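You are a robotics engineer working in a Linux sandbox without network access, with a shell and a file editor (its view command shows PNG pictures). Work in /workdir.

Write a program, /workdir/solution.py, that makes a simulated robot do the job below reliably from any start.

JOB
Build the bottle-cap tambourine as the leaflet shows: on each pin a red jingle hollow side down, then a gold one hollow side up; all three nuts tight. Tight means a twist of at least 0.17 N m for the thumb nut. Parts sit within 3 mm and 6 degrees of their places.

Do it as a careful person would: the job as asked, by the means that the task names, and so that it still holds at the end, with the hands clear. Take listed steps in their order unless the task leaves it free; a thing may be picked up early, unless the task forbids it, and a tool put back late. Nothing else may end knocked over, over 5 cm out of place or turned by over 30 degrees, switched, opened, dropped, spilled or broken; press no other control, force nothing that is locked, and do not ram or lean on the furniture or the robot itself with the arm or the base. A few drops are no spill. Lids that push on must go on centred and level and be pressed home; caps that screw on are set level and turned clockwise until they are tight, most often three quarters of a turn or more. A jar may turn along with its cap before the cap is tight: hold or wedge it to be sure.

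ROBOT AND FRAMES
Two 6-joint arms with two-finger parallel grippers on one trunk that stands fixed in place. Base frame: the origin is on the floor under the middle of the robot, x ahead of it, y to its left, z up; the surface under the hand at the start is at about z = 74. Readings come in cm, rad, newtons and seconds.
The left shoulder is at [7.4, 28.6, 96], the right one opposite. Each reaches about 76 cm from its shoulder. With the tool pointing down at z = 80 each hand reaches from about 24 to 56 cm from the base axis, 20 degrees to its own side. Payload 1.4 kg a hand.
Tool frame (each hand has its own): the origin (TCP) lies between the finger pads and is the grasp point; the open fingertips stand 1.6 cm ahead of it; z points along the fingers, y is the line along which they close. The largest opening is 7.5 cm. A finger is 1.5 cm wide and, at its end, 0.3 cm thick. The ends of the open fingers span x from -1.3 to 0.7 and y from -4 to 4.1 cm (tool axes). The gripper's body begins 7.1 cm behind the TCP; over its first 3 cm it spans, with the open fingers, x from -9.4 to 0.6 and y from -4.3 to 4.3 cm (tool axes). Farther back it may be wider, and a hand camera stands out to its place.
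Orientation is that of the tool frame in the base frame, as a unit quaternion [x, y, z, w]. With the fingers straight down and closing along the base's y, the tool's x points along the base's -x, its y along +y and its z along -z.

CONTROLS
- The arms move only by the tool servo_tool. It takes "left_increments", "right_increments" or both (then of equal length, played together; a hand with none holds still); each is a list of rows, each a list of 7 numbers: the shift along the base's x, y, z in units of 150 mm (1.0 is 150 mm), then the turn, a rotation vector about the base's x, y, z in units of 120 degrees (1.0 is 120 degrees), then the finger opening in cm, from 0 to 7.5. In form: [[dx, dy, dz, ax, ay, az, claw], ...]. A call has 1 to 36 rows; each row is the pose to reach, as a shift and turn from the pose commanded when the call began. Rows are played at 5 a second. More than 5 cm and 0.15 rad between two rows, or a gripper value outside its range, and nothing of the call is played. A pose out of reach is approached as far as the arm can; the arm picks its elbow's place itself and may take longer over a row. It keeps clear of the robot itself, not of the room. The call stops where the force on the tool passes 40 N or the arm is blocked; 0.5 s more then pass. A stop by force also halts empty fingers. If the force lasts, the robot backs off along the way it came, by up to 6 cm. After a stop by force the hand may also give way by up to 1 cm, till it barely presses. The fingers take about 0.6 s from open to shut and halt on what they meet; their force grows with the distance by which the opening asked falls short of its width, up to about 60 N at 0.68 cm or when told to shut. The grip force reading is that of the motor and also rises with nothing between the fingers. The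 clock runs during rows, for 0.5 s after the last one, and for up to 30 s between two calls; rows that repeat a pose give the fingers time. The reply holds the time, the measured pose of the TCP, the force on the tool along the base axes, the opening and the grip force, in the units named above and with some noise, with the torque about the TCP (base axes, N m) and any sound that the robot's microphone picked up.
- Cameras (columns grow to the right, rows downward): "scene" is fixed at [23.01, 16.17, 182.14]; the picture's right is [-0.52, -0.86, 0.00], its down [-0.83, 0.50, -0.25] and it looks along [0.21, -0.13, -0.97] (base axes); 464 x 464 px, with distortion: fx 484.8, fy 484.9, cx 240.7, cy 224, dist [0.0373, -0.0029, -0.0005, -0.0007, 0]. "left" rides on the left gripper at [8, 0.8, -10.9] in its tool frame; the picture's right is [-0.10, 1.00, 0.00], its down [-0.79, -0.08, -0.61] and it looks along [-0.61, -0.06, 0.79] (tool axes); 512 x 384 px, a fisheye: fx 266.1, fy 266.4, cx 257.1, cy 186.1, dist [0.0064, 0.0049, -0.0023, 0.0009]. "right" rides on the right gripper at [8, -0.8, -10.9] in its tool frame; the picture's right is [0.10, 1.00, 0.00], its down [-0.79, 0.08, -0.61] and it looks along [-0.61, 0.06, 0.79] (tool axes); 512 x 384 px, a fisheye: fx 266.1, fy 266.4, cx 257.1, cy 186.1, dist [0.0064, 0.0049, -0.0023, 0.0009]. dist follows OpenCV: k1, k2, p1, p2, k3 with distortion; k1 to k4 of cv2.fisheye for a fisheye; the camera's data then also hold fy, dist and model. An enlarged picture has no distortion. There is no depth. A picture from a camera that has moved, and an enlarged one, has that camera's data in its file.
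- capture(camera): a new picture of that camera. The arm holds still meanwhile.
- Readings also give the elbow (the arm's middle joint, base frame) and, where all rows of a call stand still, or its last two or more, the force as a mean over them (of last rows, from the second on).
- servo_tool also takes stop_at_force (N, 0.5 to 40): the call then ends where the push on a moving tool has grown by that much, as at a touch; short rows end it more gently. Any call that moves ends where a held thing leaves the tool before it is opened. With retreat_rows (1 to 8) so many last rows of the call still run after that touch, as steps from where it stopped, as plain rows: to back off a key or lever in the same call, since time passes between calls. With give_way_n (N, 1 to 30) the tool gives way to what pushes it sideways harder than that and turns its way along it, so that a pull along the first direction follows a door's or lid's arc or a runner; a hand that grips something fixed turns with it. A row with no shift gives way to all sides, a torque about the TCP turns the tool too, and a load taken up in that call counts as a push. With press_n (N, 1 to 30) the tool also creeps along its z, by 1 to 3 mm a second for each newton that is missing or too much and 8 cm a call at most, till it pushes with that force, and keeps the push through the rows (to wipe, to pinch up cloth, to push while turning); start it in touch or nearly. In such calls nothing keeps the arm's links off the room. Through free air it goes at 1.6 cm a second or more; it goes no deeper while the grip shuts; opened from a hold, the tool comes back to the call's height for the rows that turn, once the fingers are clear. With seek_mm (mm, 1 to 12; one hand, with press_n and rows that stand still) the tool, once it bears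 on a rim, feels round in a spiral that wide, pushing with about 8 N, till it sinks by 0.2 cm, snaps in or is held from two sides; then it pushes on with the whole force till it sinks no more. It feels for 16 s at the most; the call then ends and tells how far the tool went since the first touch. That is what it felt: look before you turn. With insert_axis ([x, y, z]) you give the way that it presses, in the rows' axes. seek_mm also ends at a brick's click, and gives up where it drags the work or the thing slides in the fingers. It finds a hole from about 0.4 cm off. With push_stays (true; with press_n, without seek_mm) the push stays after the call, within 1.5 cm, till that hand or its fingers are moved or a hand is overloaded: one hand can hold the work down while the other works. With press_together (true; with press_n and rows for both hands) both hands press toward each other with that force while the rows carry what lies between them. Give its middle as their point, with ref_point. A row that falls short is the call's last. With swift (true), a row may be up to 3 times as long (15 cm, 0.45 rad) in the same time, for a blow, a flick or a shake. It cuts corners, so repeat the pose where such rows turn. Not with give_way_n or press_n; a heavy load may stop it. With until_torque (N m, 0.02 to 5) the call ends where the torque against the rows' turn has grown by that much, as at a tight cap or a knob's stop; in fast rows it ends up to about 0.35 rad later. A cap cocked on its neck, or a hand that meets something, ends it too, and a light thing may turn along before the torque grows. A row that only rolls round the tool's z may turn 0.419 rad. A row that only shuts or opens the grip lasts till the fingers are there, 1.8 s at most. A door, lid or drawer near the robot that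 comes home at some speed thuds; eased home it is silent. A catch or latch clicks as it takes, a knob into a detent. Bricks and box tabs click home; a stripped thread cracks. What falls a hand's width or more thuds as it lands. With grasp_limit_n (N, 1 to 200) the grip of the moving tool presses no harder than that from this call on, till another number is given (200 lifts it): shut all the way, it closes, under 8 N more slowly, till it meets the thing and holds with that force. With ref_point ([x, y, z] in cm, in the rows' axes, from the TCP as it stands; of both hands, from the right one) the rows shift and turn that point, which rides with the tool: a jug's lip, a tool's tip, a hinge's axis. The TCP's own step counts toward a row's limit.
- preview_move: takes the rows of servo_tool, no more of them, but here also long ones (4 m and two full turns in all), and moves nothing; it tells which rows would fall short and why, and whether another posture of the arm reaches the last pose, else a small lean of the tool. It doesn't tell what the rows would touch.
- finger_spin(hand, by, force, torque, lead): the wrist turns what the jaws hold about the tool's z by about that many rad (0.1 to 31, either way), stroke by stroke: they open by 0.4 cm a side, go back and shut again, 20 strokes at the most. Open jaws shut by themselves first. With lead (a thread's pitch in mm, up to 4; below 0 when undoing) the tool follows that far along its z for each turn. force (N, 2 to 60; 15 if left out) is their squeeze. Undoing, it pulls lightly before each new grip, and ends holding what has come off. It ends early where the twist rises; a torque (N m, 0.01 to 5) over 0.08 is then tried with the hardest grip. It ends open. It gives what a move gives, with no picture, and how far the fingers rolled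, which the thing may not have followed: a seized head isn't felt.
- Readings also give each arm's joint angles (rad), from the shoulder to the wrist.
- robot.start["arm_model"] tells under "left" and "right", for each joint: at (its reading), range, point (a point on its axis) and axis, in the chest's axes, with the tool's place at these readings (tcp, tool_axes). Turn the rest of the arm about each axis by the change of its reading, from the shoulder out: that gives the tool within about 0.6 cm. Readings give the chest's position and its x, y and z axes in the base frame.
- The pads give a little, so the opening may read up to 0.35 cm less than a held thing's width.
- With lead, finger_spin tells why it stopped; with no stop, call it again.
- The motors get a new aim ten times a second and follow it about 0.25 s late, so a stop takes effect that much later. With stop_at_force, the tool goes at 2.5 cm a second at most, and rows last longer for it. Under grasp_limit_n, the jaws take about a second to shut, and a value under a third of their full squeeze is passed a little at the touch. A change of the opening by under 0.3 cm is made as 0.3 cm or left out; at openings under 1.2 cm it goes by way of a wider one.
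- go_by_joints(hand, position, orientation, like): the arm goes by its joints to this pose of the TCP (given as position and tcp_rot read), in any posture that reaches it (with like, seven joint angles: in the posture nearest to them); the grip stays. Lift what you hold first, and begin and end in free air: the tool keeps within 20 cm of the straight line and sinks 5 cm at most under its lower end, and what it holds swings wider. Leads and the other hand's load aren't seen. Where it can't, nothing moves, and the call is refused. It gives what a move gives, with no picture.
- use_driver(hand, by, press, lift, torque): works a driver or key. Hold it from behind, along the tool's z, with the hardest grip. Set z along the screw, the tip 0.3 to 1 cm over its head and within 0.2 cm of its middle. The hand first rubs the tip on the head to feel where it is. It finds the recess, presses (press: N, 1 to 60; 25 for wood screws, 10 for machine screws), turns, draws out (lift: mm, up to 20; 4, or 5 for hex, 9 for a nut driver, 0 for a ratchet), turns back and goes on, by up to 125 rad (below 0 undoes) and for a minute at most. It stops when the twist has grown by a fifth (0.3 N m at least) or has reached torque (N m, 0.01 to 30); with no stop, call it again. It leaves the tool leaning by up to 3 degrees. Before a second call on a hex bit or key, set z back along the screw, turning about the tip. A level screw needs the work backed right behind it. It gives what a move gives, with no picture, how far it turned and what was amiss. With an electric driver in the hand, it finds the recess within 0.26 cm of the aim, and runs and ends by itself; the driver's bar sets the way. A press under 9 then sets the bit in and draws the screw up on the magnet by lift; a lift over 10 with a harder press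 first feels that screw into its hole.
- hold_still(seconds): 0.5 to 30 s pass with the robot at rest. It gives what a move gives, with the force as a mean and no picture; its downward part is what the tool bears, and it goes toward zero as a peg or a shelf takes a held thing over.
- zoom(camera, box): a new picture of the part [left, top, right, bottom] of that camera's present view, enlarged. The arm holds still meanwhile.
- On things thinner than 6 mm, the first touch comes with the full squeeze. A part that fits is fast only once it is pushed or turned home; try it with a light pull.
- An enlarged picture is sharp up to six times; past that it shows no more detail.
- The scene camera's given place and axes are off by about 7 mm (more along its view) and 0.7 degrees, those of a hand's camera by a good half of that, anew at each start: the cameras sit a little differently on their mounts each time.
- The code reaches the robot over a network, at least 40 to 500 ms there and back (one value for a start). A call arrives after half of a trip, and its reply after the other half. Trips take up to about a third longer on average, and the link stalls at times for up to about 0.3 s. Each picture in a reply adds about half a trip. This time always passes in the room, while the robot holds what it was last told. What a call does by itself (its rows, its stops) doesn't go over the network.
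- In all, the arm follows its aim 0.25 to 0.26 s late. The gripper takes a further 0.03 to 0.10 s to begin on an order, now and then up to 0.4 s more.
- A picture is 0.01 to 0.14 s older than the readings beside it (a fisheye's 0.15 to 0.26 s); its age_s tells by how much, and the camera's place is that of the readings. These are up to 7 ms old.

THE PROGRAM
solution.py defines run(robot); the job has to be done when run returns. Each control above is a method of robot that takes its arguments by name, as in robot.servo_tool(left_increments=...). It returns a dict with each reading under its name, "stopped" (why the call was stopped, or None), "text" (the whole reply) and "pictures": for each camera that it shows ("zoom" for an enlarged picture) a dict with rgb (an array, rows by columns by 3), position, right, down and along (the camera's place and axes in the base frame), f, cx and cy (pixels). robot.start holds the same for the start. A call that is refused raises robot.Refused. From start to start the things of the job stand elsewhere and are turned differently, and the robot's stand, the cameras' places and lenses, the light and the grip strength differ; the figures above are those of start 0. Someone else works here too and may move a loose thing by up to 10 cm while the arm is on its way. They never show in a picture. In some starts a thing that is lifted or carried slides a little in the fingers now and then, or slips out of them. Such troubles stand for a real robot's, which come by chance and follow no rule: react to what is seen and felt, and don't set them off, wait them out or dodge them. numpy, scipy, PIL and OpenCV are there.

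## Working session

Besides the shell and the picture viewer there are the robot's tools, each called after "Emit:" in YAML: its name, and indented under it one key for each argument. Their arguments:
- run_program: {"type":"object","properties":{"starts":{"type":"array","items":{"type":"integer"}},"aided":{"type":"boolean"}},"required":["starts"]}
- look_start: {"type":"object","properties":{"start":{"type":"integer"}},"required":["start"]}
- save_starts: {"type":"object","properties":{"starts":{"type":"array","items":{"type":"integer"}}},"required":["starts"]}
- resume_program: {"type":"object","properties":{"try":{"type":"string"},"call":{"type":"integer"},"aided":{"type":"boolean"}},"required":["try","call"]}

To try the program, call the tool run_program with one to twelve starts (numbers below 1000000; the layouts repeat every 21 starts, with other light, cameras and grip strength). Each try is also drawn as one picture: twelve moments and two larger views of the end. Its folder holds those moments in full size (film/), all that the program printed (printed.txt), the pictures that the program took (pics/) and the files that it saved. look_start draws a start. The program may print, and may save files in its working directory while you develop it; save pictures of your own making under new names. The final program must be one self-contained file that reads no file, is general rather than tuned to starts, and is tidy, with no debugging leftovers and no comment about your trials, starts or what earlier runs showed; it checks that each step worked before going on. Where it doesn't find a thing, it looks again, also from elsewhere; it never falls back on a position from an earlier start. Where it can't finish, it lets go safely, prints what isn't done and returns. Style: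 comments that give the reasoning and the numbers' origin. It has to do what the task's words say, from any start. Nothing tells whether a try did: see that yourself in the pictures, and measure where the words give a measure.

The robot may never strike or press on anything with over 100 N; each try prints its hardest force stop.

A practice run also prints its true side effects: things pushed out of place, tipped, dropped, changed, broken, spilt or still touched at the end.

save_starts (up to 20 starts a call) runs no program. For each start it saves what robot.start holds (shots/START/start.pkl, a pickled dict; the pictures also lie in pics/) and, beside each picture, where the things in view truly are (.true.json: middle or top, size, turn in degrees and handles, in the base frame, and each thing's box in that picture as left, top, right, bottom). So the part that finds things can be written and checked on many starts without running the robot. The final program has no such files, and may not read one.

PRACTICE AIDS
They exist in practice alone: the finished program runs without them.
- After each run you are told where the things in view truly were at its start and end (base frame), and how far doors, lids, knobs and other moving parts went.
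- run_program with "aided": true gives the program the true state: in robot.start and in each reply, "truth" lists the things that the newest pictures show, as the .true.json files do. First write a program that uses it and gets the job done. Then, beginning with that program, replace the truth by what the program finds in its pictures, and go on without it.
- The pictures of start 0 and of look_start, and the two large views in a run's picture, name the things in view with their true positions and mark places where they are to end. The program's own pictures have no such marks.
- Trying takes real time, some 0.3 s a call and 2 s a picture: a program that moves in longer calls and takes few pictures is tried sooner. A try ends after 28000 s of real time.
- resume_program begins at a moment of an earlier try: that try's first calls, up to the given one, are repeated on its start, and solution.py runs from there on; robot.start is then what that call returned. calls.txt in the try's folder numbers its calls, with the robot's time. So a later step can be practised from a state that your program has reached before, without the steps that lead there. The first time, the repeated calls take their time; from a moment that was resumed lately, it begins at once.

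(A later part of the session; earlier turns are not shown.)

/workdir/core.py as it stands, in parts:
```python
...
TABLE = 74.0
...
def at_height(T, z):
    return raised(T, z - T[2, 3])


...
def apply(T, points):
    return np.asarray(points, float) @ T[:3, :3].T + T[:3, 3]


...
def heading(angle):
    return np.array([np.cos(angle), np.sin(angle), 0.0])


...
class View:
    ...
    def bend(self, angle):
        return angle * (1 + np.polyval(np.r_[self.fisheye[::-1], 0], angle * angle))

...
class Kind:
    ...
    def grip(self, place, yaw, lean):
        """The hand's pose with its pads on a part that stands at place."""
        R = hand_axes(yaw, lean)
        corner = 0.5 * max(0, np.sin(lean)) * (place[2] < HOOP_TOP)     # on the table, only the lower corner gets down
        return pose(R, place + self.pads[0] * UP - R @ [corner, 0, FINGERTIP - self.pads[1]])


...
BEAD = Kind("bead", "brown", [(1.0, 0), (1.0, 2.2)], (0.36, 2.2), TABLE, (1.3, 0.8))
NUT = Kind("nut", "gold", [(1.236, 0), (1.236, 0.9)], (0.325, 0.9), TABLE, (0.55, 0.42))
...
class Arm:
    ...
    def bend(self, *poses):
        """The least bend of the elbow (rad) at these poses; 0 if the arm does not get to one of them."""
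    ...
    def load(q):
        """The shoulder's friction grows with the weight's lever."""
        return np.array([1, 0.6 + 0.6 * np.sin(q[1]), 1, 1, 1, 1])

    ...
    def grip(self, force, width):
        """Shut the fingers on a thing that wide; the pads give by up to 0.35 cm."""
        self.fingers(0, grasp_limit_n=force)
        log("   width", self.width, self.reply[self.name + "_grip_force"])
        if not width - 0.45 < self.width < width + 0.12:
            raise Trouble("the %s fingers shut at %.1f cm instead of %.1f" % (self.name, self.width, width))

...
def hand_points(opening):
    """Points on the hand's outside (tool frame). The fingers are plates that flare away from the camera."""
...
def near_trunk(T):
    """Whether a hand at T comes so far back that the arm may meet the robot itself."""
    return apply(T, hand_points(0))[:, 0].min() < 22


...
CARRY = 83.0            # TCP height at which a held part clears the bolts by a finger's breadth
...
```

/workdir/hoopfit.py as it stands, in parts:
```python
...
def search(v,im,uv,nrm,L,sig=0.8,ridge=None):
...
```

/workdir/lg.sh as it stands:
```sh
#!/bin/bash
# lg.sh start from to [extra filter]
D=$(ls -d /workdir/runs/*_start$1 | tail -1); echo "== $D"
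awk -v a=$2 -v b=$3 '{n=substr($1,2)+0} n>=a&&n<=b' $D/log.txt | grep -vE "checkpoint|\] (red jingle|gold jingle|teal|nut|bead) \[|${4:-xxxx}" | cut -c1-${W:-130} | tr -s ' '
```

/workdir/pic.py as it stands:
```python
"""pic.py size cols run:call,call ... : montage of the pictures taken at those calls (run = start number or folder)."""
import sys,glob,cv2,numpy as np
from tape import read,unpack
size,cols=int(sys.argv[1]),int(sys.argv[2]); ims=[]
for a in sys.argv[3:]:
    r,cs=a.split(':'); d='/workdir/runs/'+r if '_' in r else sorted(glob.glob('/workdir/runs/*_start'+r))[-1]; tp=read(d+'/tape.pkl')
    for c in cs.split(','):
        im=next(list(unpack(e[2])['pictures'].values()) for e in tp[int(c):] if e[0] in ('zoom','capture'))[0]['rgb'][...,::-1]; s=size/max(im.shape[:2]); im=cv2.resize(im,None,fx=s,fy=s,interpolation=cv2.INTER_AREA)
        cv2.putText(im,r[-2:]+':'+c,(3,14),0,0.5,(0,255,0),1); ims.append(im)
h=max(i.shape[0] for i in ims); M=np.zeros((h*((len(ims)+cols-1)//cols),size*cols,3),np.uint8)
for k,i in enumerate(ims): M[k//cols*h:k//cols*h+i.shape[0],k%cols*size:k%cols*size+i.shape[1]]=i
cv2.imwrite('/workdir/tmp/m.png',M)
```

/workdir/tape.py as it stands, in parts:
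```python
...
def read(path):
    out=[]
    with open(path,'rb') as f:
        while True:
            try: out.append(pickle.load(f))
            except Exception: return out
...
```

```bash
cd /workdir && W=140 ./lg.sh 115 685 917 | grep "found nut" | cut -c1-60 | paste - - ; ./py pic.py 330 4 115:684,686,690,697,725,761,790,826,866,906,917,1040
```

```text
[688] found nut 1 [ 0.14 0.08 -0.51] share 0.81	[692] found nut 1 [ 0.12 -0.02 -0.48] share 0.71
[699] found nut 1 [ 0.07 0.01 -0.4 ] share 0.73	[706] found nut 1 [-0.02 -0.06 -0.37] share 0.70
[713] found nut 1 [ 0.13 -0.01 -0.3 ] share 0.72	[720] found nut 1 [-0.04 0.03 -0.24] share 0.75
[727] found nut 1 [ 0.07 -0.07 -0.22] share 0.75	[734] found nut 1 [ 0.06 0.09 -0.14] share 0.68
[741] found nut 1 [ 0.17 0.07 -0.12] share 0.68	[748] found nut 1 [ 0.03 -0.08 -0.06] share 0.69
[763] found nut 1 [ 0.01 0.07 -0. ] share 0.72	[770] found nut 1 [ 0.08 -0.05 0.06] share 0.74
[777] found nut 1 [ 0.11 -0.04 0. ] share 0.65	[784] found nut 1 [-0.03 -0.05 0. ] share 0.72
[791] found nut 1 [ 0.07 -0.02 -0. ] share 0.75	[798] found nut 1 [-0.02 0.01 0.04] share 0.76
[805] found nut 1 [0.02 0.03 0.01] share 0.76	[812] found nut 1 [ 0. -0.04 0.05] share 0.73
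[820] found nut 1 [-0.01 0.05 0.03] share 0.74	[828] found nut 1 [-0.01 -0.06 0.03] share 0.70
[836] found nut 1 [0.07 0.1 0.01] share 0.64	[844] found nut 1 [ 0.03 -0.08 0.02] share 0.72
[852] found nut 1 [-0.08 -0.03 0.01] share 0.70	[860] found nut 1 [-0.01 -0.01 0.02] share 0.67
[868] found nut 1 [-0.03 0.02 0.03] share 0.64	[876] found nut 1 [-0.01 0.01 0.01] share 0.68
[884] found nut 1 [ 0.13 -0.05 0. ] share 0.66	[892] found nut 1 [0.05 0.04 0.03] share 0.70
[900] found nut 1 [ 0.01 -0.06 0.02] share 0.64	[908] found nut 1 [-0.03 0.07 0.03] share 0.65
```

View /workdir/tmp/m.png

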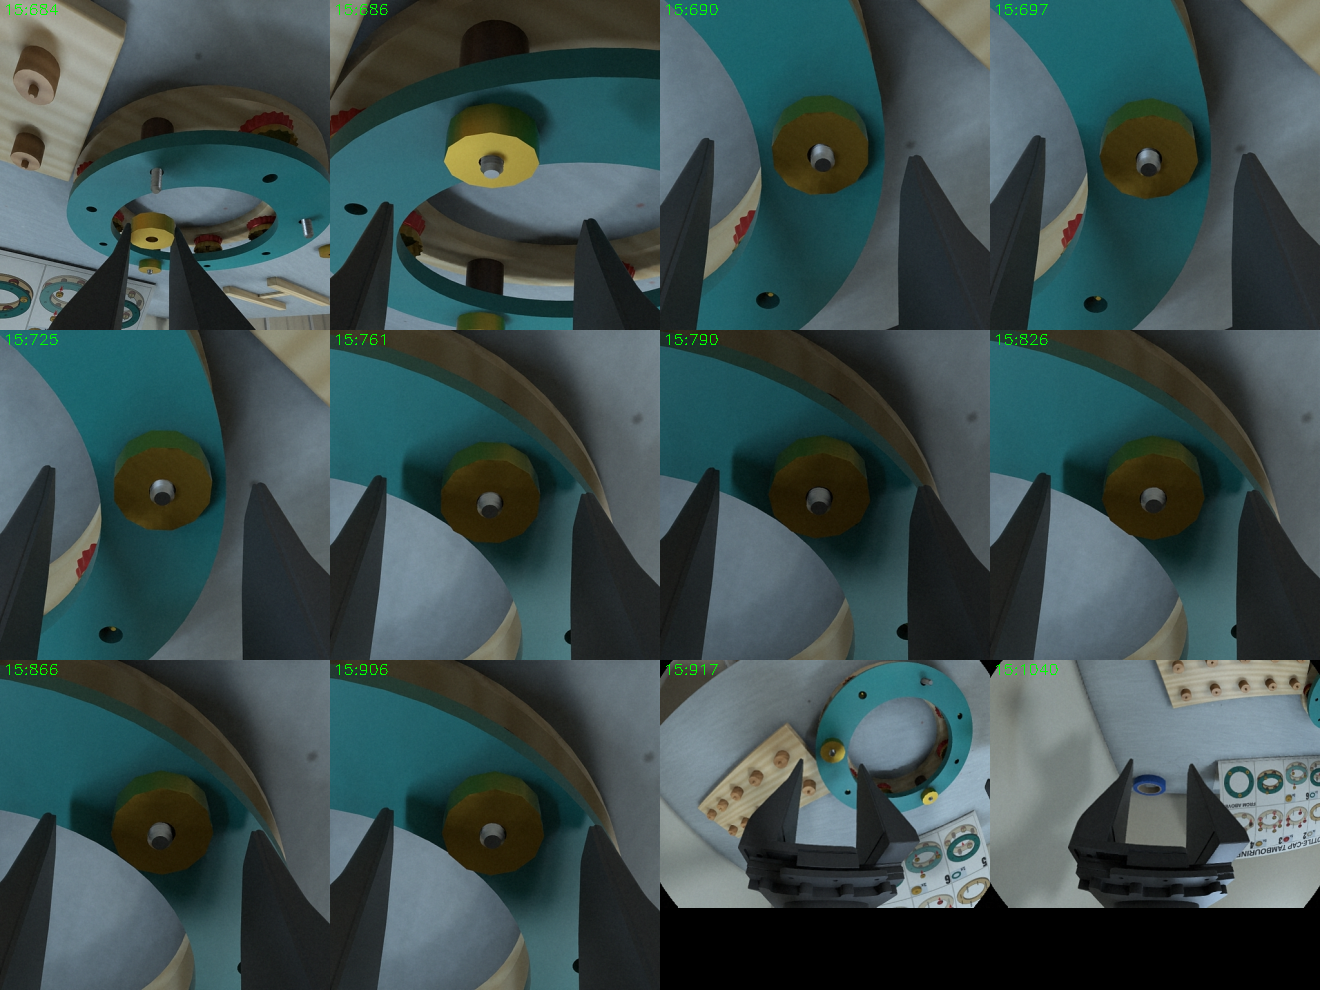

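```bash
cd /workdir && ./py - <<'E'
import glob,re
for d in sorted(glob.glob('runs/028*')):
    L=open(d+'/log.txt').read().split('\n'); cur=None
    for i,l in enumerate(L):
        if re.search(r'\] (nut|bead|red jingle|gold jingle) from',l): cur=l
        if 'down' in l and cur and 'nut from' in cur:
            nxt=[x for x in L[i+1:i+8] if 'found nut' in x or 'BLOCKED' in x][:2]
            print(d[-3:],re.search(r'lean \S+',cur).group(0),re.sub(' +',' ',l),'|',' '.join(re.sub(r'found nut 1|share| +',' ',x) for x in nxt))
E
grep -h TIGHT -B1 runs/028*/log.txt | grep turns | awk '{printf "%s/%s ",$3,$5}'
```

```text
105 lean 0.0 [336] down [ 0.04 0.08 -0.82] [2.4, 1.5, -0.4] | [339]   [0.04 0.05 0.01]   0.84 [343]   [-0.06 0.13 0.18]   0.77
105 lean 0.0 [472] down [ 0.05 0.07 -0.82] [1.7, 0.9, 0.2] | [475]   [ 0.03 0.06 -0.01]   0.84 [479]   [-0.01 0.11 0.18]   0.75
105 lean 0.3 [609] down [ 0.02 -0. -0.78] [0.0, 0.8, 0.8] | [612]   [0.01 0.03 0.04]   0.83 [616]   [-0.11 -0. 0.24]   0.75
106 lean 0.0 [328] down [ 0.06 0.02 -0.8 ] [5.7, 3.1, 2.2] | [331]   [0.02 0.02 0.01]   0.78 [335]   [-0.03 0.03 0.06]   0.75
106 lean 0.0 [466] down [ 0.02 0.02 -0.8 ] [3.7, 1.6, 0.4] | [469]   [-0.02 0.03 0.03]   0.83 [473]   [-0.02 -0.04 0.09]   0.75
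106 lean 0.0 [604] down [ 0.02 0.01 -0.8 ] [4.1, 1.3, 1.7] | [607]   [-0.06 0.01 0.04]   0.80 [611]   [-0.07 -0.04 0.06]   0.75
107 lean 0.0 [372] down [ 0.02 -0. -0.81] [0.3, 0.6, -0.5] | [375]   [ 0.04 -0.02 0.01]   0.84 [379]   [-0.02 0.01 0.11]   0.72
107 lean 0.0 [518] down [-0.03 0.06 -0.81] [2.7, 1.0, 1.4] | [521]   [0.01 0.03 0.03]   0.83 [525]   [-0.08 -0.07 0.08]   0.71
107 lean 0.2 [656] down [ 0.01 0. -0.82] [0.3, 0.6, 1.0] | [659]   [-0.03 0.09 0.02]   0.81 [663]   [-0.03 -0.02 0.1 ]   0.75
108 lean 0.0 [389] down [ 0.02 0.03 -0.8 ] [-0.1, -0.3, -0.1] | [392]   [ 0.03 0.03 -0.01]   0.83 [396]   [0.01 0.05 0.13]   0.73
108 lean 0.0 [525] down [ 0.03 -0.01 -0.79] [4.4, 4.0, 1.2] | [528]   [ 0.01 -0.04 0.01]   0.82 [532]   [-0.01 -0.1 0.15]   0.75
108 lean 0.0 [660] down [ 0.03 0.03 -0.75] [2.1, 1.7, 1.2] | [663]   [0.03 0.05 0.03]   0.84 [667]   [-0.02 -0.08 0.14]   0.75
109 lean 0.5 [376] down [ 0.05 0.02 -0.77] [0.7, 1.1, 1.4] | [379]   [0.07 0.08 0.05]   0.76 [383]   [-0. 0.02 0.16]   0.80
109 lean 0.0 [511] down [-0.06 0.04 -0.8 ] [-3.0, -0.8, -1.1] | [514]   [ 0.02 0.08 -0.01]   0.85 [518]   [-0.05 0.09 0.14]   0.80
109 lean 0.0 [647] down [-0.01 0.01 -0.78] [2.1, 1.1, 0.9] | [650]   [0.01 0.06 0.01]   0.82 [654]   [-0.03 -0.07 0.19]   0.75
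110 lean 0.0 [380] down [-0.02 0.04 -0.82] [-0.4, -0.3, 0.7] | [383]   [-0. -0.03 0.01]   0.89 [387]   [ 0.05 -0.08 0.01]   0.77
110 lean 0.0 [529] down [ 0.02 -0.01 -0.82] [1.4, 0.0, 0.2] | [532]   [ 0.05 -0.02 -0.04]   0.82 [536]   [0.05 0.01 0.03]   0.75
110 lean 0.2 [665] down [ 0. 0.02 -0.8 ] [-1.0, -0.4, 0.0] | [668]   [0.03 0.04 0.01]   0.83 [672]   [-0.02 -0.07 0.03]   0.81
111 lean 0.0 [392] down [ 0.03 -0.01 -0.84] [-3.7, -2.2, -0.7] | [395]   [ 0.01 -0.02 0.02]   0.81 [399]   [0.04 0.01 0.06]   0.80
111 lean 0.0 [527] down [ 0. 0.04 -0.84] [0.2, -0.1, 0.2] | [530]   [-0.03 0.06 0.02]   0.87 [534]   [ 0. -0.07 0.06]   0.78
111 lean 0.0 [664] down [ 0.05 0.09 -0.82] [0.5, 0.0, 0.0] | [667]   [ 0.03 0.03 -0. ]   0.79 [671]   [-0.04 -0.01 0.07]   0.76
112 lean 0.0 [440] down [-0.04 0.01 -0.82] [1.2, 1.4, -0.2] | [443]   [-0.04 0. -0.03]   0.87 [447]   [-0.03 -0.09 0.17]   0.77
112 lean 0.0 [574] down [ 0. 0.04 -0.84] [2.8, 1.4, -0.3] | [577]   [-0. 0.03 0.01]   0.79 [581]   [-0.07 -0.13 0.17]   0.81
112 lean 0.3 [712] down [-0.06 0.03 -0.72] [-0.2, -1.0, 1.6] | [715]   [-0. 0.08 0.05]   0.84 [719]   [-0.08 -0.21 0.16]   0.75
113 lean 0.0 [325] down [ 0.03 0.05 -0.84] [2.1, 1.3, -0.3] | [328]   [ 0.05 0.07 -0.03]   0.75 [332]   [0.06 0.06 0.01]   0.76
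113 lean 0.0 [461] down [-0.07 -0.05 -0.83] [1.4, 1.6, -0.1] | [464]   [ 0.02 -0. -0. ]   0.85 [468]   [ 0.02 -0.1 0.1 ]   0.72
113 lean 0.5 [607] down [-0.03 -0.01 -0.75] [1.4, 0.6, 1.8] | [610]   [0.12 0. 0.04]   0.75 [614]   [ 0.12 -0.06 0.1 ]   0.75
114 lean 0.0 [337] down [-0.01 0. -0.8 ] [0.6, 0.1, -0.1] | [340]   [-0.05 -0.02 0.02]   0.88 [344]   [-0.03 0.02 0.04]   0.75
114 lean 0.0 [470] down [-0.04 0. -0.77] [3.5, 1.9, 0.9] | [473]   [-0.05 0.01 0.04]   0.85 [477]   [-0.04 -0.04 0.03]   0.78
114 lean 0.0 [608] down [ 0.02 -0. -0.81] [0.3, 0.9, 1.1] | [611]   [ 0. -0.01 0.03]   0.86 [615]   [ 0.04 -0.1 0.04]   0.77
115 lean 0.0 [455] down [ 0.11 -0.15 -0.76] [-0.5, 0.9, 0.3] | [458]   [ 0.1 -0.18 -0.04]   0.81 [463]   [ 0.04 -0.16 0.11]   0.77
115 lean 0.5 [672] down [-0.05 0.01 -0.08] [-4.1, -2.6, 4.0] | [672] BLOCKED
115 lean 0.5 [685] down [ 0. -0. -0.91] [0.9, 0.6, -0.8] | [688]   [ 0.14 0.08 -0.51]   0.81 [692]   [ 0.12 -0.02 -0.48]   0.71
116 lean 0.0 [445] down [-0.01 0.13 -0.84] [4.5, 1.6, 0.7] | [448]   [-0.04 0.05 -0.01]   0.80 [452]   [-0.01 -0.13 0.14]   0.80
116 lean 0.0 [579] down [-0.06 -0.03 -0.18] [0.9, 0.3, 4.3] | [579] BLOCKED
116 lean 0.0 [586] down [-0.1 -0.06 -0.79] [-2.9, -2.3, -0.6] | [589]   [0.02 0.03 0.04]   0.82 [593]   [-0.1 -0.1 0.14]   0.77
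116 lean 0.1 [757] down [-0.03 0.02 -0.79] [4.0, 2.0, 0.3] | [760]   [-0.03 0.07 -0.02]   0.82 [764]   [-0.09 -0.14 0.14]   0.77
6.94/0.43 6.90/0.38 6.88/0.37 6.94/0.42 6.92/0.41 6.94/0.36 6.82/0.36 6.91/0.41 6.94/0.45 6.88/0.56 6.81/0.38 6.92/0.38 6.84/0.40 6.83/0.39 6.86/0.38 6.94/0.42 6.94/0.53 6.92/0.40 6.94/0.39 6.83/0.41 6.86/0.36 6.84/0.36 6.92/0.41 6.94/0.40 6.88/0.38 6.86/0.54 6.94/0.39 6.89/0.38 6.83/0.37 6.93/0.37 6.89/0.40 6.85/0.39 6.90/0.40 6.94/0.39 
```

```bash
cd /workdir && W=150 ./lg.sh 116 296 385 'hoop \[|aimed|miss'; grep -h "bead \[" runs/028_start116/log.txt | cut -c1-200; W=150 ./lg.sh 112 272 365 'aimed|miss'; grep -h "bead \[" runs/028_start112/log.txt | cut -c1-200
```

```text
== /workdir/runs/028_start116
[312] TROUBLE a bead the hoop is not where it was
[345] red jingle []
[345] gold jingle [[30.0, -18.0, 77.0], [30.0, -17.0, 74.0], [38.0, -22.0, 74.0], [33.0, -38.0, 74.0]]
[345] bead [[33.0, 7.0, 74.0]]
[345] nut [[30.0, -17.0, 74.0], [38.0, -22.0, 74.0], [33.0, -38.0, 74.0]]
[345] bead from [32.57 7.4 74. ] right lean 0.1 roll 0.0 t 760.6
[347] found bead 0 [ 0. -0. 0.] share 0.00
[348] lying [ 0. -0. 0.] [ 1. 0. -0.] share 0.00
[348] TROUBLE a bead no bead is at [33. 7.]
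[375] red jingle []
[375] gold jingle [[30.0, -17.0, 74.0], [38.0, -22.0, 74.0], [33.0, -39.0, 74.0]]
[375] bead [[29.0, -2.0, 74.0]]
[375] nut [[30.0, -17.0, 74.0], [38.0, -22.0, 74.0], [33.0, -39.0, 74.0]]
[376] bead from [28.68 -1.55 74. ] right lean 0.2 roll 0.0 t 826.1
[378] found bead 1 [-0.16 0.14 0.24] share 0.98
[380] grip off [-0.07 -0.11 -0.11]
[381] width 1.8 21.3
[382] to post 6 roll 0.0
[384] held [ 0.06 -0.02 -0.11] [ 0.01 0.08 -0. ] share 1.00
[34]     bead [[27.0, 42.0, 74.0], [30.0, 50.0, 74.0], [38.0, 39.0, 74.0]]
[345]     bead [[33.0, 7.0, 74.0]]
[375]     bead [[29.0, -2.0, 74.0]]
[744]     bead []
== /workdir/runs/028_start112
[275] bead from [19.56 7.98 74. ] right lean 0.0 roll -1.0 t 537.1
[277] found bead 0 [0.36 0.13 0.09] share 0.20
[278] lying [ 1.07 -0.29 0. ] [ 0.37 -0.93 0. ] share 0.15
[278] TROUBLE a bead no bead is at [20. 8.]
[305] hoop [41.14 -4.51 74.9 ] 0
[305] red jingle []
[305] gold jingle [[59.0, -34.0, 74.0], [22.0, -11.0, 74.0], [27.0, -15.0, 74.0]]
[305] bead [[20.0, 8.0, 74.0]]
[305] nut [[59.0, -34.0, 74.0], [22.0, -11.0, 74.0], [27.0, -15.0, 74.0]]
[329] bead from [19.62 7.96 74. ] right lean 0.0 roll -1.0 t 645.9
[331] found bead 0 [0.31 0.14 0.04] share 0.15
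[332] lying [0.33 0.13 0. ] [ 1. 0.03 -0. ] share 0.14
[332] TROUBLE a bead no bead is at [20. 8.]
[359] hoop [41.13 -4.51 74.9 ] 0
[359] red jingle []
[359] gold jingle [[23.0, -9.0, 77.0], [59.0, -34.0, 74.0], [22.0, -12.0, 74.0], [27.0, -15.0, 74.0]]
[359] bead [[20.0, 8.0, 74.0]]
[359] nut [[59.0, -34.0, 74.0], [22.0, -11.0, 74.0], [27.0, -15.0, 74.0]]
[34]     bead [[26.0, 3.0, 74.0], [24.0, 11.0, 74.0], [20.0, 8.0, 74.0]]
[305]     bead [[20.0, 8.0, 74.0]]
[359]     bead [[20.0, 8.0, 74.0]]
```

```bash
cd /workdir && W=150 ./lg.sh 116 283 313 | tail -22; W=150 ./lg.sh 112 359 378 | head -20; ./py pic.py 330 4 116:303,306,308,311,312,346 112:276,278,330,361,363,365
```

```text
== /workdir/runs/028_start116
[283] bead from [29.93 50.39 74. ] left lean 0.5 roll 0.0 t 624.4
[285] found bead 1 [-0.44 -0.81 0.38] share 1.00
[287] grip off [-0.28 -0.22 -0.2 ]
[288] grip off [-0.09 -0.04 -0.01]
[289] width 1.88 21.1
[290] to post 6 roll 0.0
[293] held [ 0.05 0.06 -0.13] [-0.33 2.37 0.18] share 0.94
[294] hoop [ 0.04 -0.21 0.34] [-0.33 0.3 -0.1 ] share 0.60 margin 2.7
[294] miss [[-0.13 0.34]]
[304] hoop [-0.24 0.18 0.24] [-0.31 0.37 0.07] share 0.57 margin 2.7
[304] aimed 23.9 s [[ 0.21 -0.18]]
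[306] hoop [-0.22 0.19 0.35] [-0.33 0.3 -0.05] share 0.57 margin 1.8
[306] aimed 3.0 s [[ 0.27 -0.26]]
[312] TROUBLE a bead the hoop is not where it was
== /workdir/runs/028_start112
[359] hoop [41.13 -4.51 74.9 ] 0
[359] red jingle []
[359] gold jingle [[23.0, -9.0, 77.0], [59.0, -34.0, 74.0], [22.0, -12.0, 74.0], [27.0, -15.0, 74.0]]
[359] bead [[20.0, 8.0, 74.0]]
[359] nut [[59.0, -34.0, 74.0], [22.0, -11.0, 74.0], [27.0, -15.0, 74.0]]
```

View /workdir/tmp/m.png

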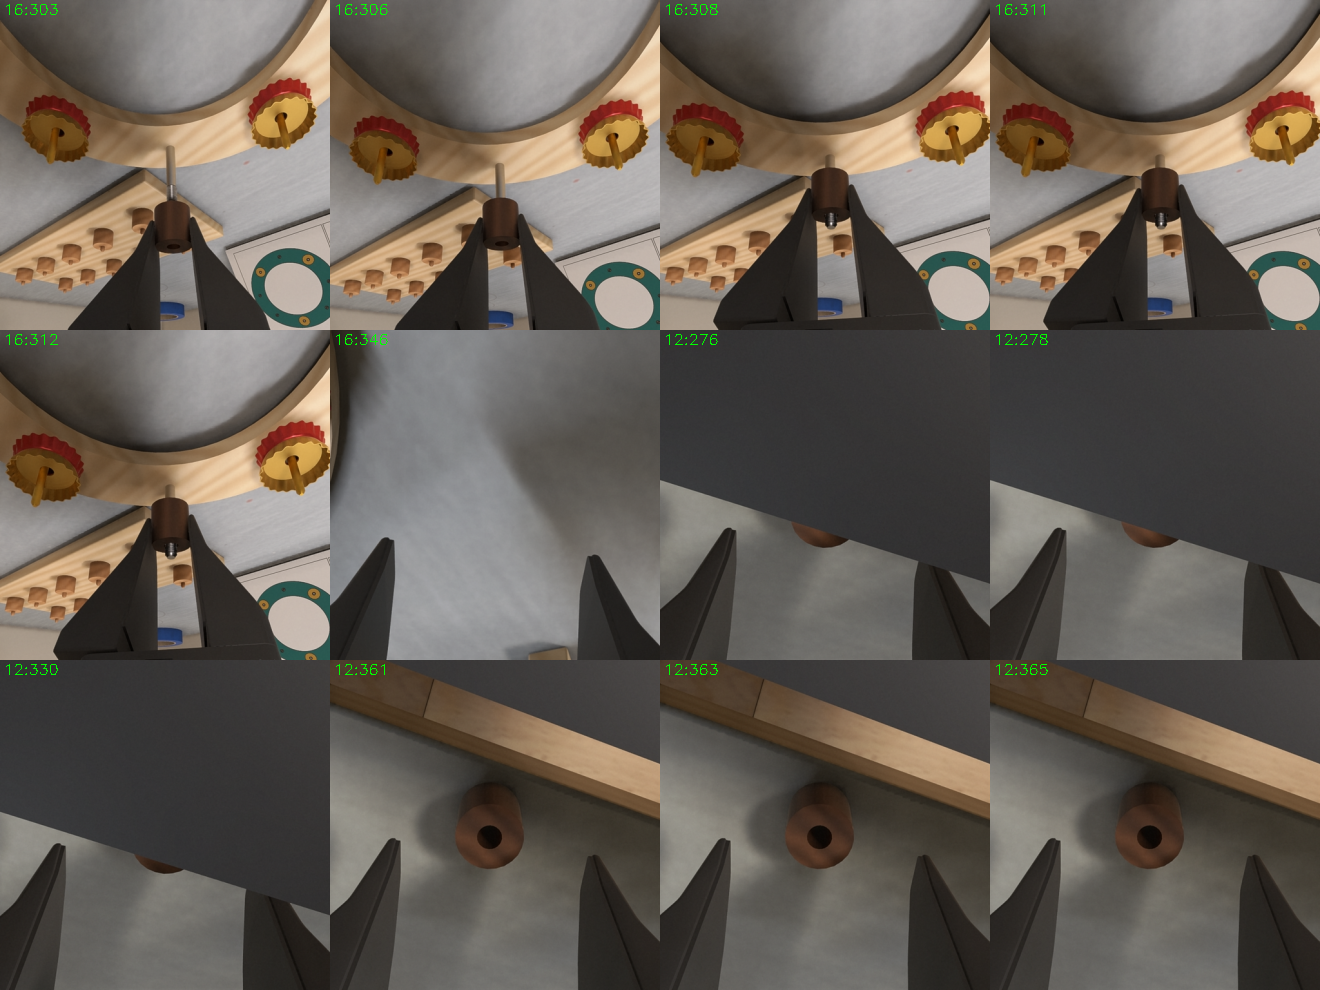

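```bash
cd /workdir && ./py - <<'E'
from tape import read
import numpy as np
t=read('runs/028_start116/tape.pkl')
for i in range(290,313):
    e=t[i]; r=e[2]
    if e[0]=='servo_tool': print(i,len(e[1]['left_increments']),r.get('left_position'),np.degrees(r.get('left_joint angles')).round(1)[[0,1,3,4,5,6]],r.get('left_force'))
E
grep -h aimed runs/028*/log.txt | awk '{print int($3/3)*3}' | sort -n | uniq -c; grep "bead from" runs/028_start112/log.txt
```

```text
290 4 [30.89, 50.4, 78.04] [-3.870e+01  1.510e+01  1.439e+02 -1.070e+01  9.130e+01  1.000e-01] [-0.2, 0.0, -4.8]
291 36 [51.74, -11.4, 83.84] [42.5 70.9 29.  46.6 91.1 -0.2] [-4.2, 4.2, 2.3]
292 2 [51.68, -11.16, 83.3] [42.3 71.2 29.6 46.5 91.1 -0.3] [7.6, -7.1, -0.1]
295 9 [52.01, -11.62, 83.75] [42.3 70.9 29.5 45.2 91.1  1.5] [-4.0, 4.4, -0.3]
296 9 [51.97, -11.53, 83.94] [42.3 70.7 29.5 45.7 91.1  1.5] [-8.2, 8.3, -1.1]
297 9 [51.9, -11.45, 83.81] [42.2 71.  29.  46.2 91.1  1.8] [7.2, -5.6, 0.0]
298 9 [51.79, -11.4, 83.35] [42.2 71.2 29.6 45.9 91.2  2.4] [8.2, -7.2, 1.1]
299 9 [51.65, -11.29, 82.66] [42.3 71.3 30.7 45.2 91.2  2.4] [3.5, -3.3, -1.7]
300 9 [51.79, -11.41, 82.48] [42.3 71.4 31.1 44.3 91.2  2.4] [8.1, -5.4, 0.4]
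301 9 [51.54, -11.28, 82.17] [42.3 71.  32.4 43.9 91.2  2.5] [-8.6, 8.4, -1.7]
302 9 [51.59, -11.25, 82.32] [42.3 71.  32.  44.3 91.2  2. ] [-8.2, 8.5, -1.7]
303 9 [51.67, -11.34, 82.5] [42.3 71.  31.7 44.2 91.2  2. ] [-4.7, 5.0, -1.3]
305 9 [51.28, -11.03, 81.3] [42.4 71.3 33.3 43.7 91.2  2. ] [9.4, -8.1, -1.1]
307 9 [51.11, -10.83, 81.27] [42.3 71.4 33.  44.6 91.2  2. ] [6.9, -6.0, 0.5]
308 9 [50.88, -10.58, 80.92] [42.3 71.1 34.2 44.4 91.2  2. ] [-10.0, 8.8, -1.8]
309 9 [50.71, -10.5, 80.24] [42.3 71.4 35.  43.8 91.2  2.5] [-3.4, 3.3, -1.9]
310 9 [50.64, -10.42, 79.79] [42.3 71.5 35.6 43.4 91.2  2.5] [2.8, -2.4, -1.5]
311 9 [50.78, -10.57, 80.15] [42.3 71.5 35.  43.5 91.3  2.5] [5.0, -4.2, 1.5]
     43 0
     86 3
     47 6
     22 9
     21 12
      8 15
      6 18
      4 21
      1 24
      1 27
[227] bead from [25.82  3.25 74.  ] right lean 0.0 roll 0.0 t 486.1
[250] bead from [23.93 11.19 74.  ] left lean 0.0 roll 0.0 t 39.0
[275] bead from [19.56  7.98 74.  ] right lean 0.0 roll -1.0 t 537.1
[329] bead from [19.62  7.96 74.  ] right lean 0.0 roll -1.0 t 645.9
[381] bead from [19.76  8.28 74.  ] right lean -0.15 roll -1.0 t 718.6
```

```bash
cd /workdir && cat > tmp/aimstat.py <<'E'
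import glob,re,pickle,sys,numpy as np
rows=[]
for d in sorted(glob.glob('runs/%s*'%sys.argv[1])):
    f=open(d+'/tape.pkl','rb'); J=[]
    while True:
        try: e=pickle.load(f)
        except Exception: break
        r=e[2]; J.append({n:(r[n+'_joint angles'],r[n+'_position']) for n in('left','right')} if not isinstance(r,str) and 'left_position' in r else J[-1])
    arm=None
    for l in open(d+'/log.txt'):
        m=re.match(r'\[(\d+)\]',l)
        if not m: continue
        i=int(m.group(1))
        m=re.search(r' from .*(left|right) lean (\S+)',l)
        if m: arm,lean=m.group(1),float(m.group(2))
        if 'teal t' in l: arm=None
        if arm and ' miss ' in l: i0=i; T=0; n=0
        if arm and 'aimed' in l: T+=float(l.split()[2]); n+=1; i1=i
        if arm and ' down ' in l: rows.append((J[i0][arm][0][3],lean,T,n,J[i1][arm][1][2]-J[i0][arm][1][2],arm=='left'))
R=np.array(rows)
for lo,hi in ((0,.6),(.6,.7),(.7,.85),(.85,1.0),(1,1.3),(1.3,1.6),(1.6,3)):
    s=R[(R[:,0]>=lo)&(R[:,0]<hi)]
    if len(s): print(lo,hi,len(s),'time %.1f max %.0f looks %.1f dz %.2f sd %.2f min %.2f left %d'%(s[:,2].mean(),s[:,2].max(),s[:,3].mean(),s[:,4].mean(),s[:,4].std(),s[:,4].min(),s[:,5].sum()))
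E
./py tmp/aimstat.py 028
```

```text
0.6 0.7 5 time 8.6 max 16 looks 1.4 dz 0.11 sd 0.23 min -0.31 left 2
0.7 0.85 17 time 9.9 max 20 looks 1.2 dz -0.01 sd 0.26 min -0.52 left 5
0.85 1.0 38 time 11.5 max 49 looks 1.4 dz 0.12 sd 0.26 min -0.09 left 7
1 1.3 45 time 7.5 max 22 looks 1.2 dz 0.04 sd 0.10 min -0.27 left 8
1.3 1.6 67 time 7.9 max 27 looks 1.2 dz 0.04 sd 0.05 min -0.05 left 3
1.6 3 22 time 8.3 max 29 looks 1.1 dz -0.02 sd 0.08 min -0.26 left 5
```

```bash
cd /workdir && sed -n 262,277p src/50_job.py; cat > tmp/f3.py <<'E'
import sys; sys.path.insert(0,'/workdir')
import glob,re,numpy as np,harness,core
from core import *
core.log=lambda *a:None
job=harness.load('runs/028_start115/ck_34.pkl',None)
arm=job.right
for lean,kind in ((0.9,NUT),(0.8,BEAD),(0.65,BEAD),(-0.35,BEAD),(-0.5,BEAD)):
  for roll in (0,0.5,1.0):
    out=[]
    for r in range(24,52,2):
        p=np.r_[(arm.base+r*heading(0.0))[:2],TABLE]; T=kind.grip(p,roll,lean)
        out.append('%.1f%s'%(arm.bend(T,at_height(T,CARRY)),'t' if near_trunk(T) else ' '))
    print('%5.2f'%lean,roll,' '.join(out),'low %.2f'%(apply(T,hand_points(4))[:,2].min()-TABLE), 'cam %.2f'%(apply(T,[9.6,0,-12.4])[2]-TABLE))
print(list(range(24,52,2)))
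E
./py tmp/f3.py
```

```text
        """Where the hoop should lie: the right hand serves all posts, and the left brings the teal hoop.

        Returns that place and the loose parts that stand in the way there.
        """
        here = self.hoop[:3, 3]
        need = min(HOOP_OUTER + 1, self.room_at(here)[0] - 0.3)
        best = (np.inf, here, [])
        for goal in [here] + [np.array([x, y, HOOP_TOP]) for x in range(37, 56) for y in range(-15, 16)]:
            way = np.linspace(here, goal, 12)
            far = max(0, apart(goal, self.right.base) - 47) + max(0, apart(goal, self.left.base) - 54)
            cost = far + 0.1 * apart(goal, here) + 2 * (goal is not here)
            if cost < best[0] and self.room_at(way).min() > need:
                in_way = [(kind, p) for kind, p in self.on_table() if goal is not here and min(apart(p, w) for w in way[1:]) < HOOP_OUTER + 3]
                best = min(best, (cost + len(in_way), goal, in_way), key=lambda choice: choice[0])
        return best[1:]

 0.90 0 0.0t 0.0t 0.0t 2.9t 2.8t 2.7  2.7  2.6  2.5  2.4  2.3  2.2  2.1  2.1  low 0.05 cam 1.78
 0.90 0.5 0.0t 2.9t 2.8t 2.8t 2.7  2.6  2.6  2.5  2.4  2.3  2.2  2.1  2.0  1.9  low 0.05 cam 1.78
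 0.90 1.0 2.6t 2.6t 2.5  2.4  2.4  2.3  2.2  2.1  2.1  2.0  1.9  1.8  1.7  1.6  low 0.05 cam 1.78
 0.80 0 0.0t 0.0t 2.9t 2.8t 2.7  2.6  2.6  2.5  2.4  2.3  2.2  2.1  2.0  1.9  low 0.50 cam 3.87
 0.80 0.5 2.9t 2.8t 2.8t 2.7t 2.6  2.5  2.5  2.4  2.3  2.2  2.1  2.0  1.9  1.8  low 0.50 cam 3.87
 0.80 1.0 2.6t 2.5t 2.5  2.4  2.3  2.3  2.2  2.1  2.0  1.9  1.8  1.7  1.6  1.5  low 0.50 cam 3.87
 0.65 0 2.8t 2.8t 2.7t 2.6t 2.6  2.5  2.4  2.3  2.2  2.1  2.0  1.9  1.8  1.7  low 0.42 cam 6.18
 0.65 0.5 2.8t 2.7t 2.6t 2.6t 2.5  2.4  2.3  2.2  2.1  2.1  2.0  1.9  1.8  1.6  low 0.42 cam 6.18
 0.65 1.0 2.6t 2.5  2.4  2.4  2.3  2.2  2.1  2.0  1.9  1.8  1.7  1.6  1.5  1.4  low 0.42 cam 6.18
-0.35 0 1.9  1.7  1.6  1.5  1.4  1.2  1.1  0.0  0.0  0.0  0.0  0.0  0.0  0.0  low 0.10 cam 16.99
-0.35 0.5 1.9  1.8  1.7  1.6  1.5  1.3  1.2  1.0  0.0  0.0  0.0  0.0  0.0  0.0  low 0.10 cam 16.99
-0.35 1.0 2.1  2.0  1.9  1.8  1.7  1.5  1.4  1.3  1.1  0.9  0.0  0.0  0.0  0.0  low 0.10 cam 16.99
-0.50 0 1.7  1.6  1.5  1.3  1.2  0.0  0.0  0.0  0.0  0.0  0.0  0.0  0.0  0.0  low -0.03 cam 17.49
-0.50 0.5 1.8  1.7  1.5  1.4  1.3  1.1  0.0  0.0  0.0  0.0  0.0  0.0  0.0  0.0  low -0.03 cam 17.49
-0.50 1.0 1.9  1.9  1.8  1.6  1.5  1.4  1.3  1.1  0.9  0.0  0.0  0.0  0.0  0.0  low -0.03 cam 17.49
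[24, 26, 28, 30, 32, 34, 36, 38, 40, 42, 44, 46, 48, 50]
```

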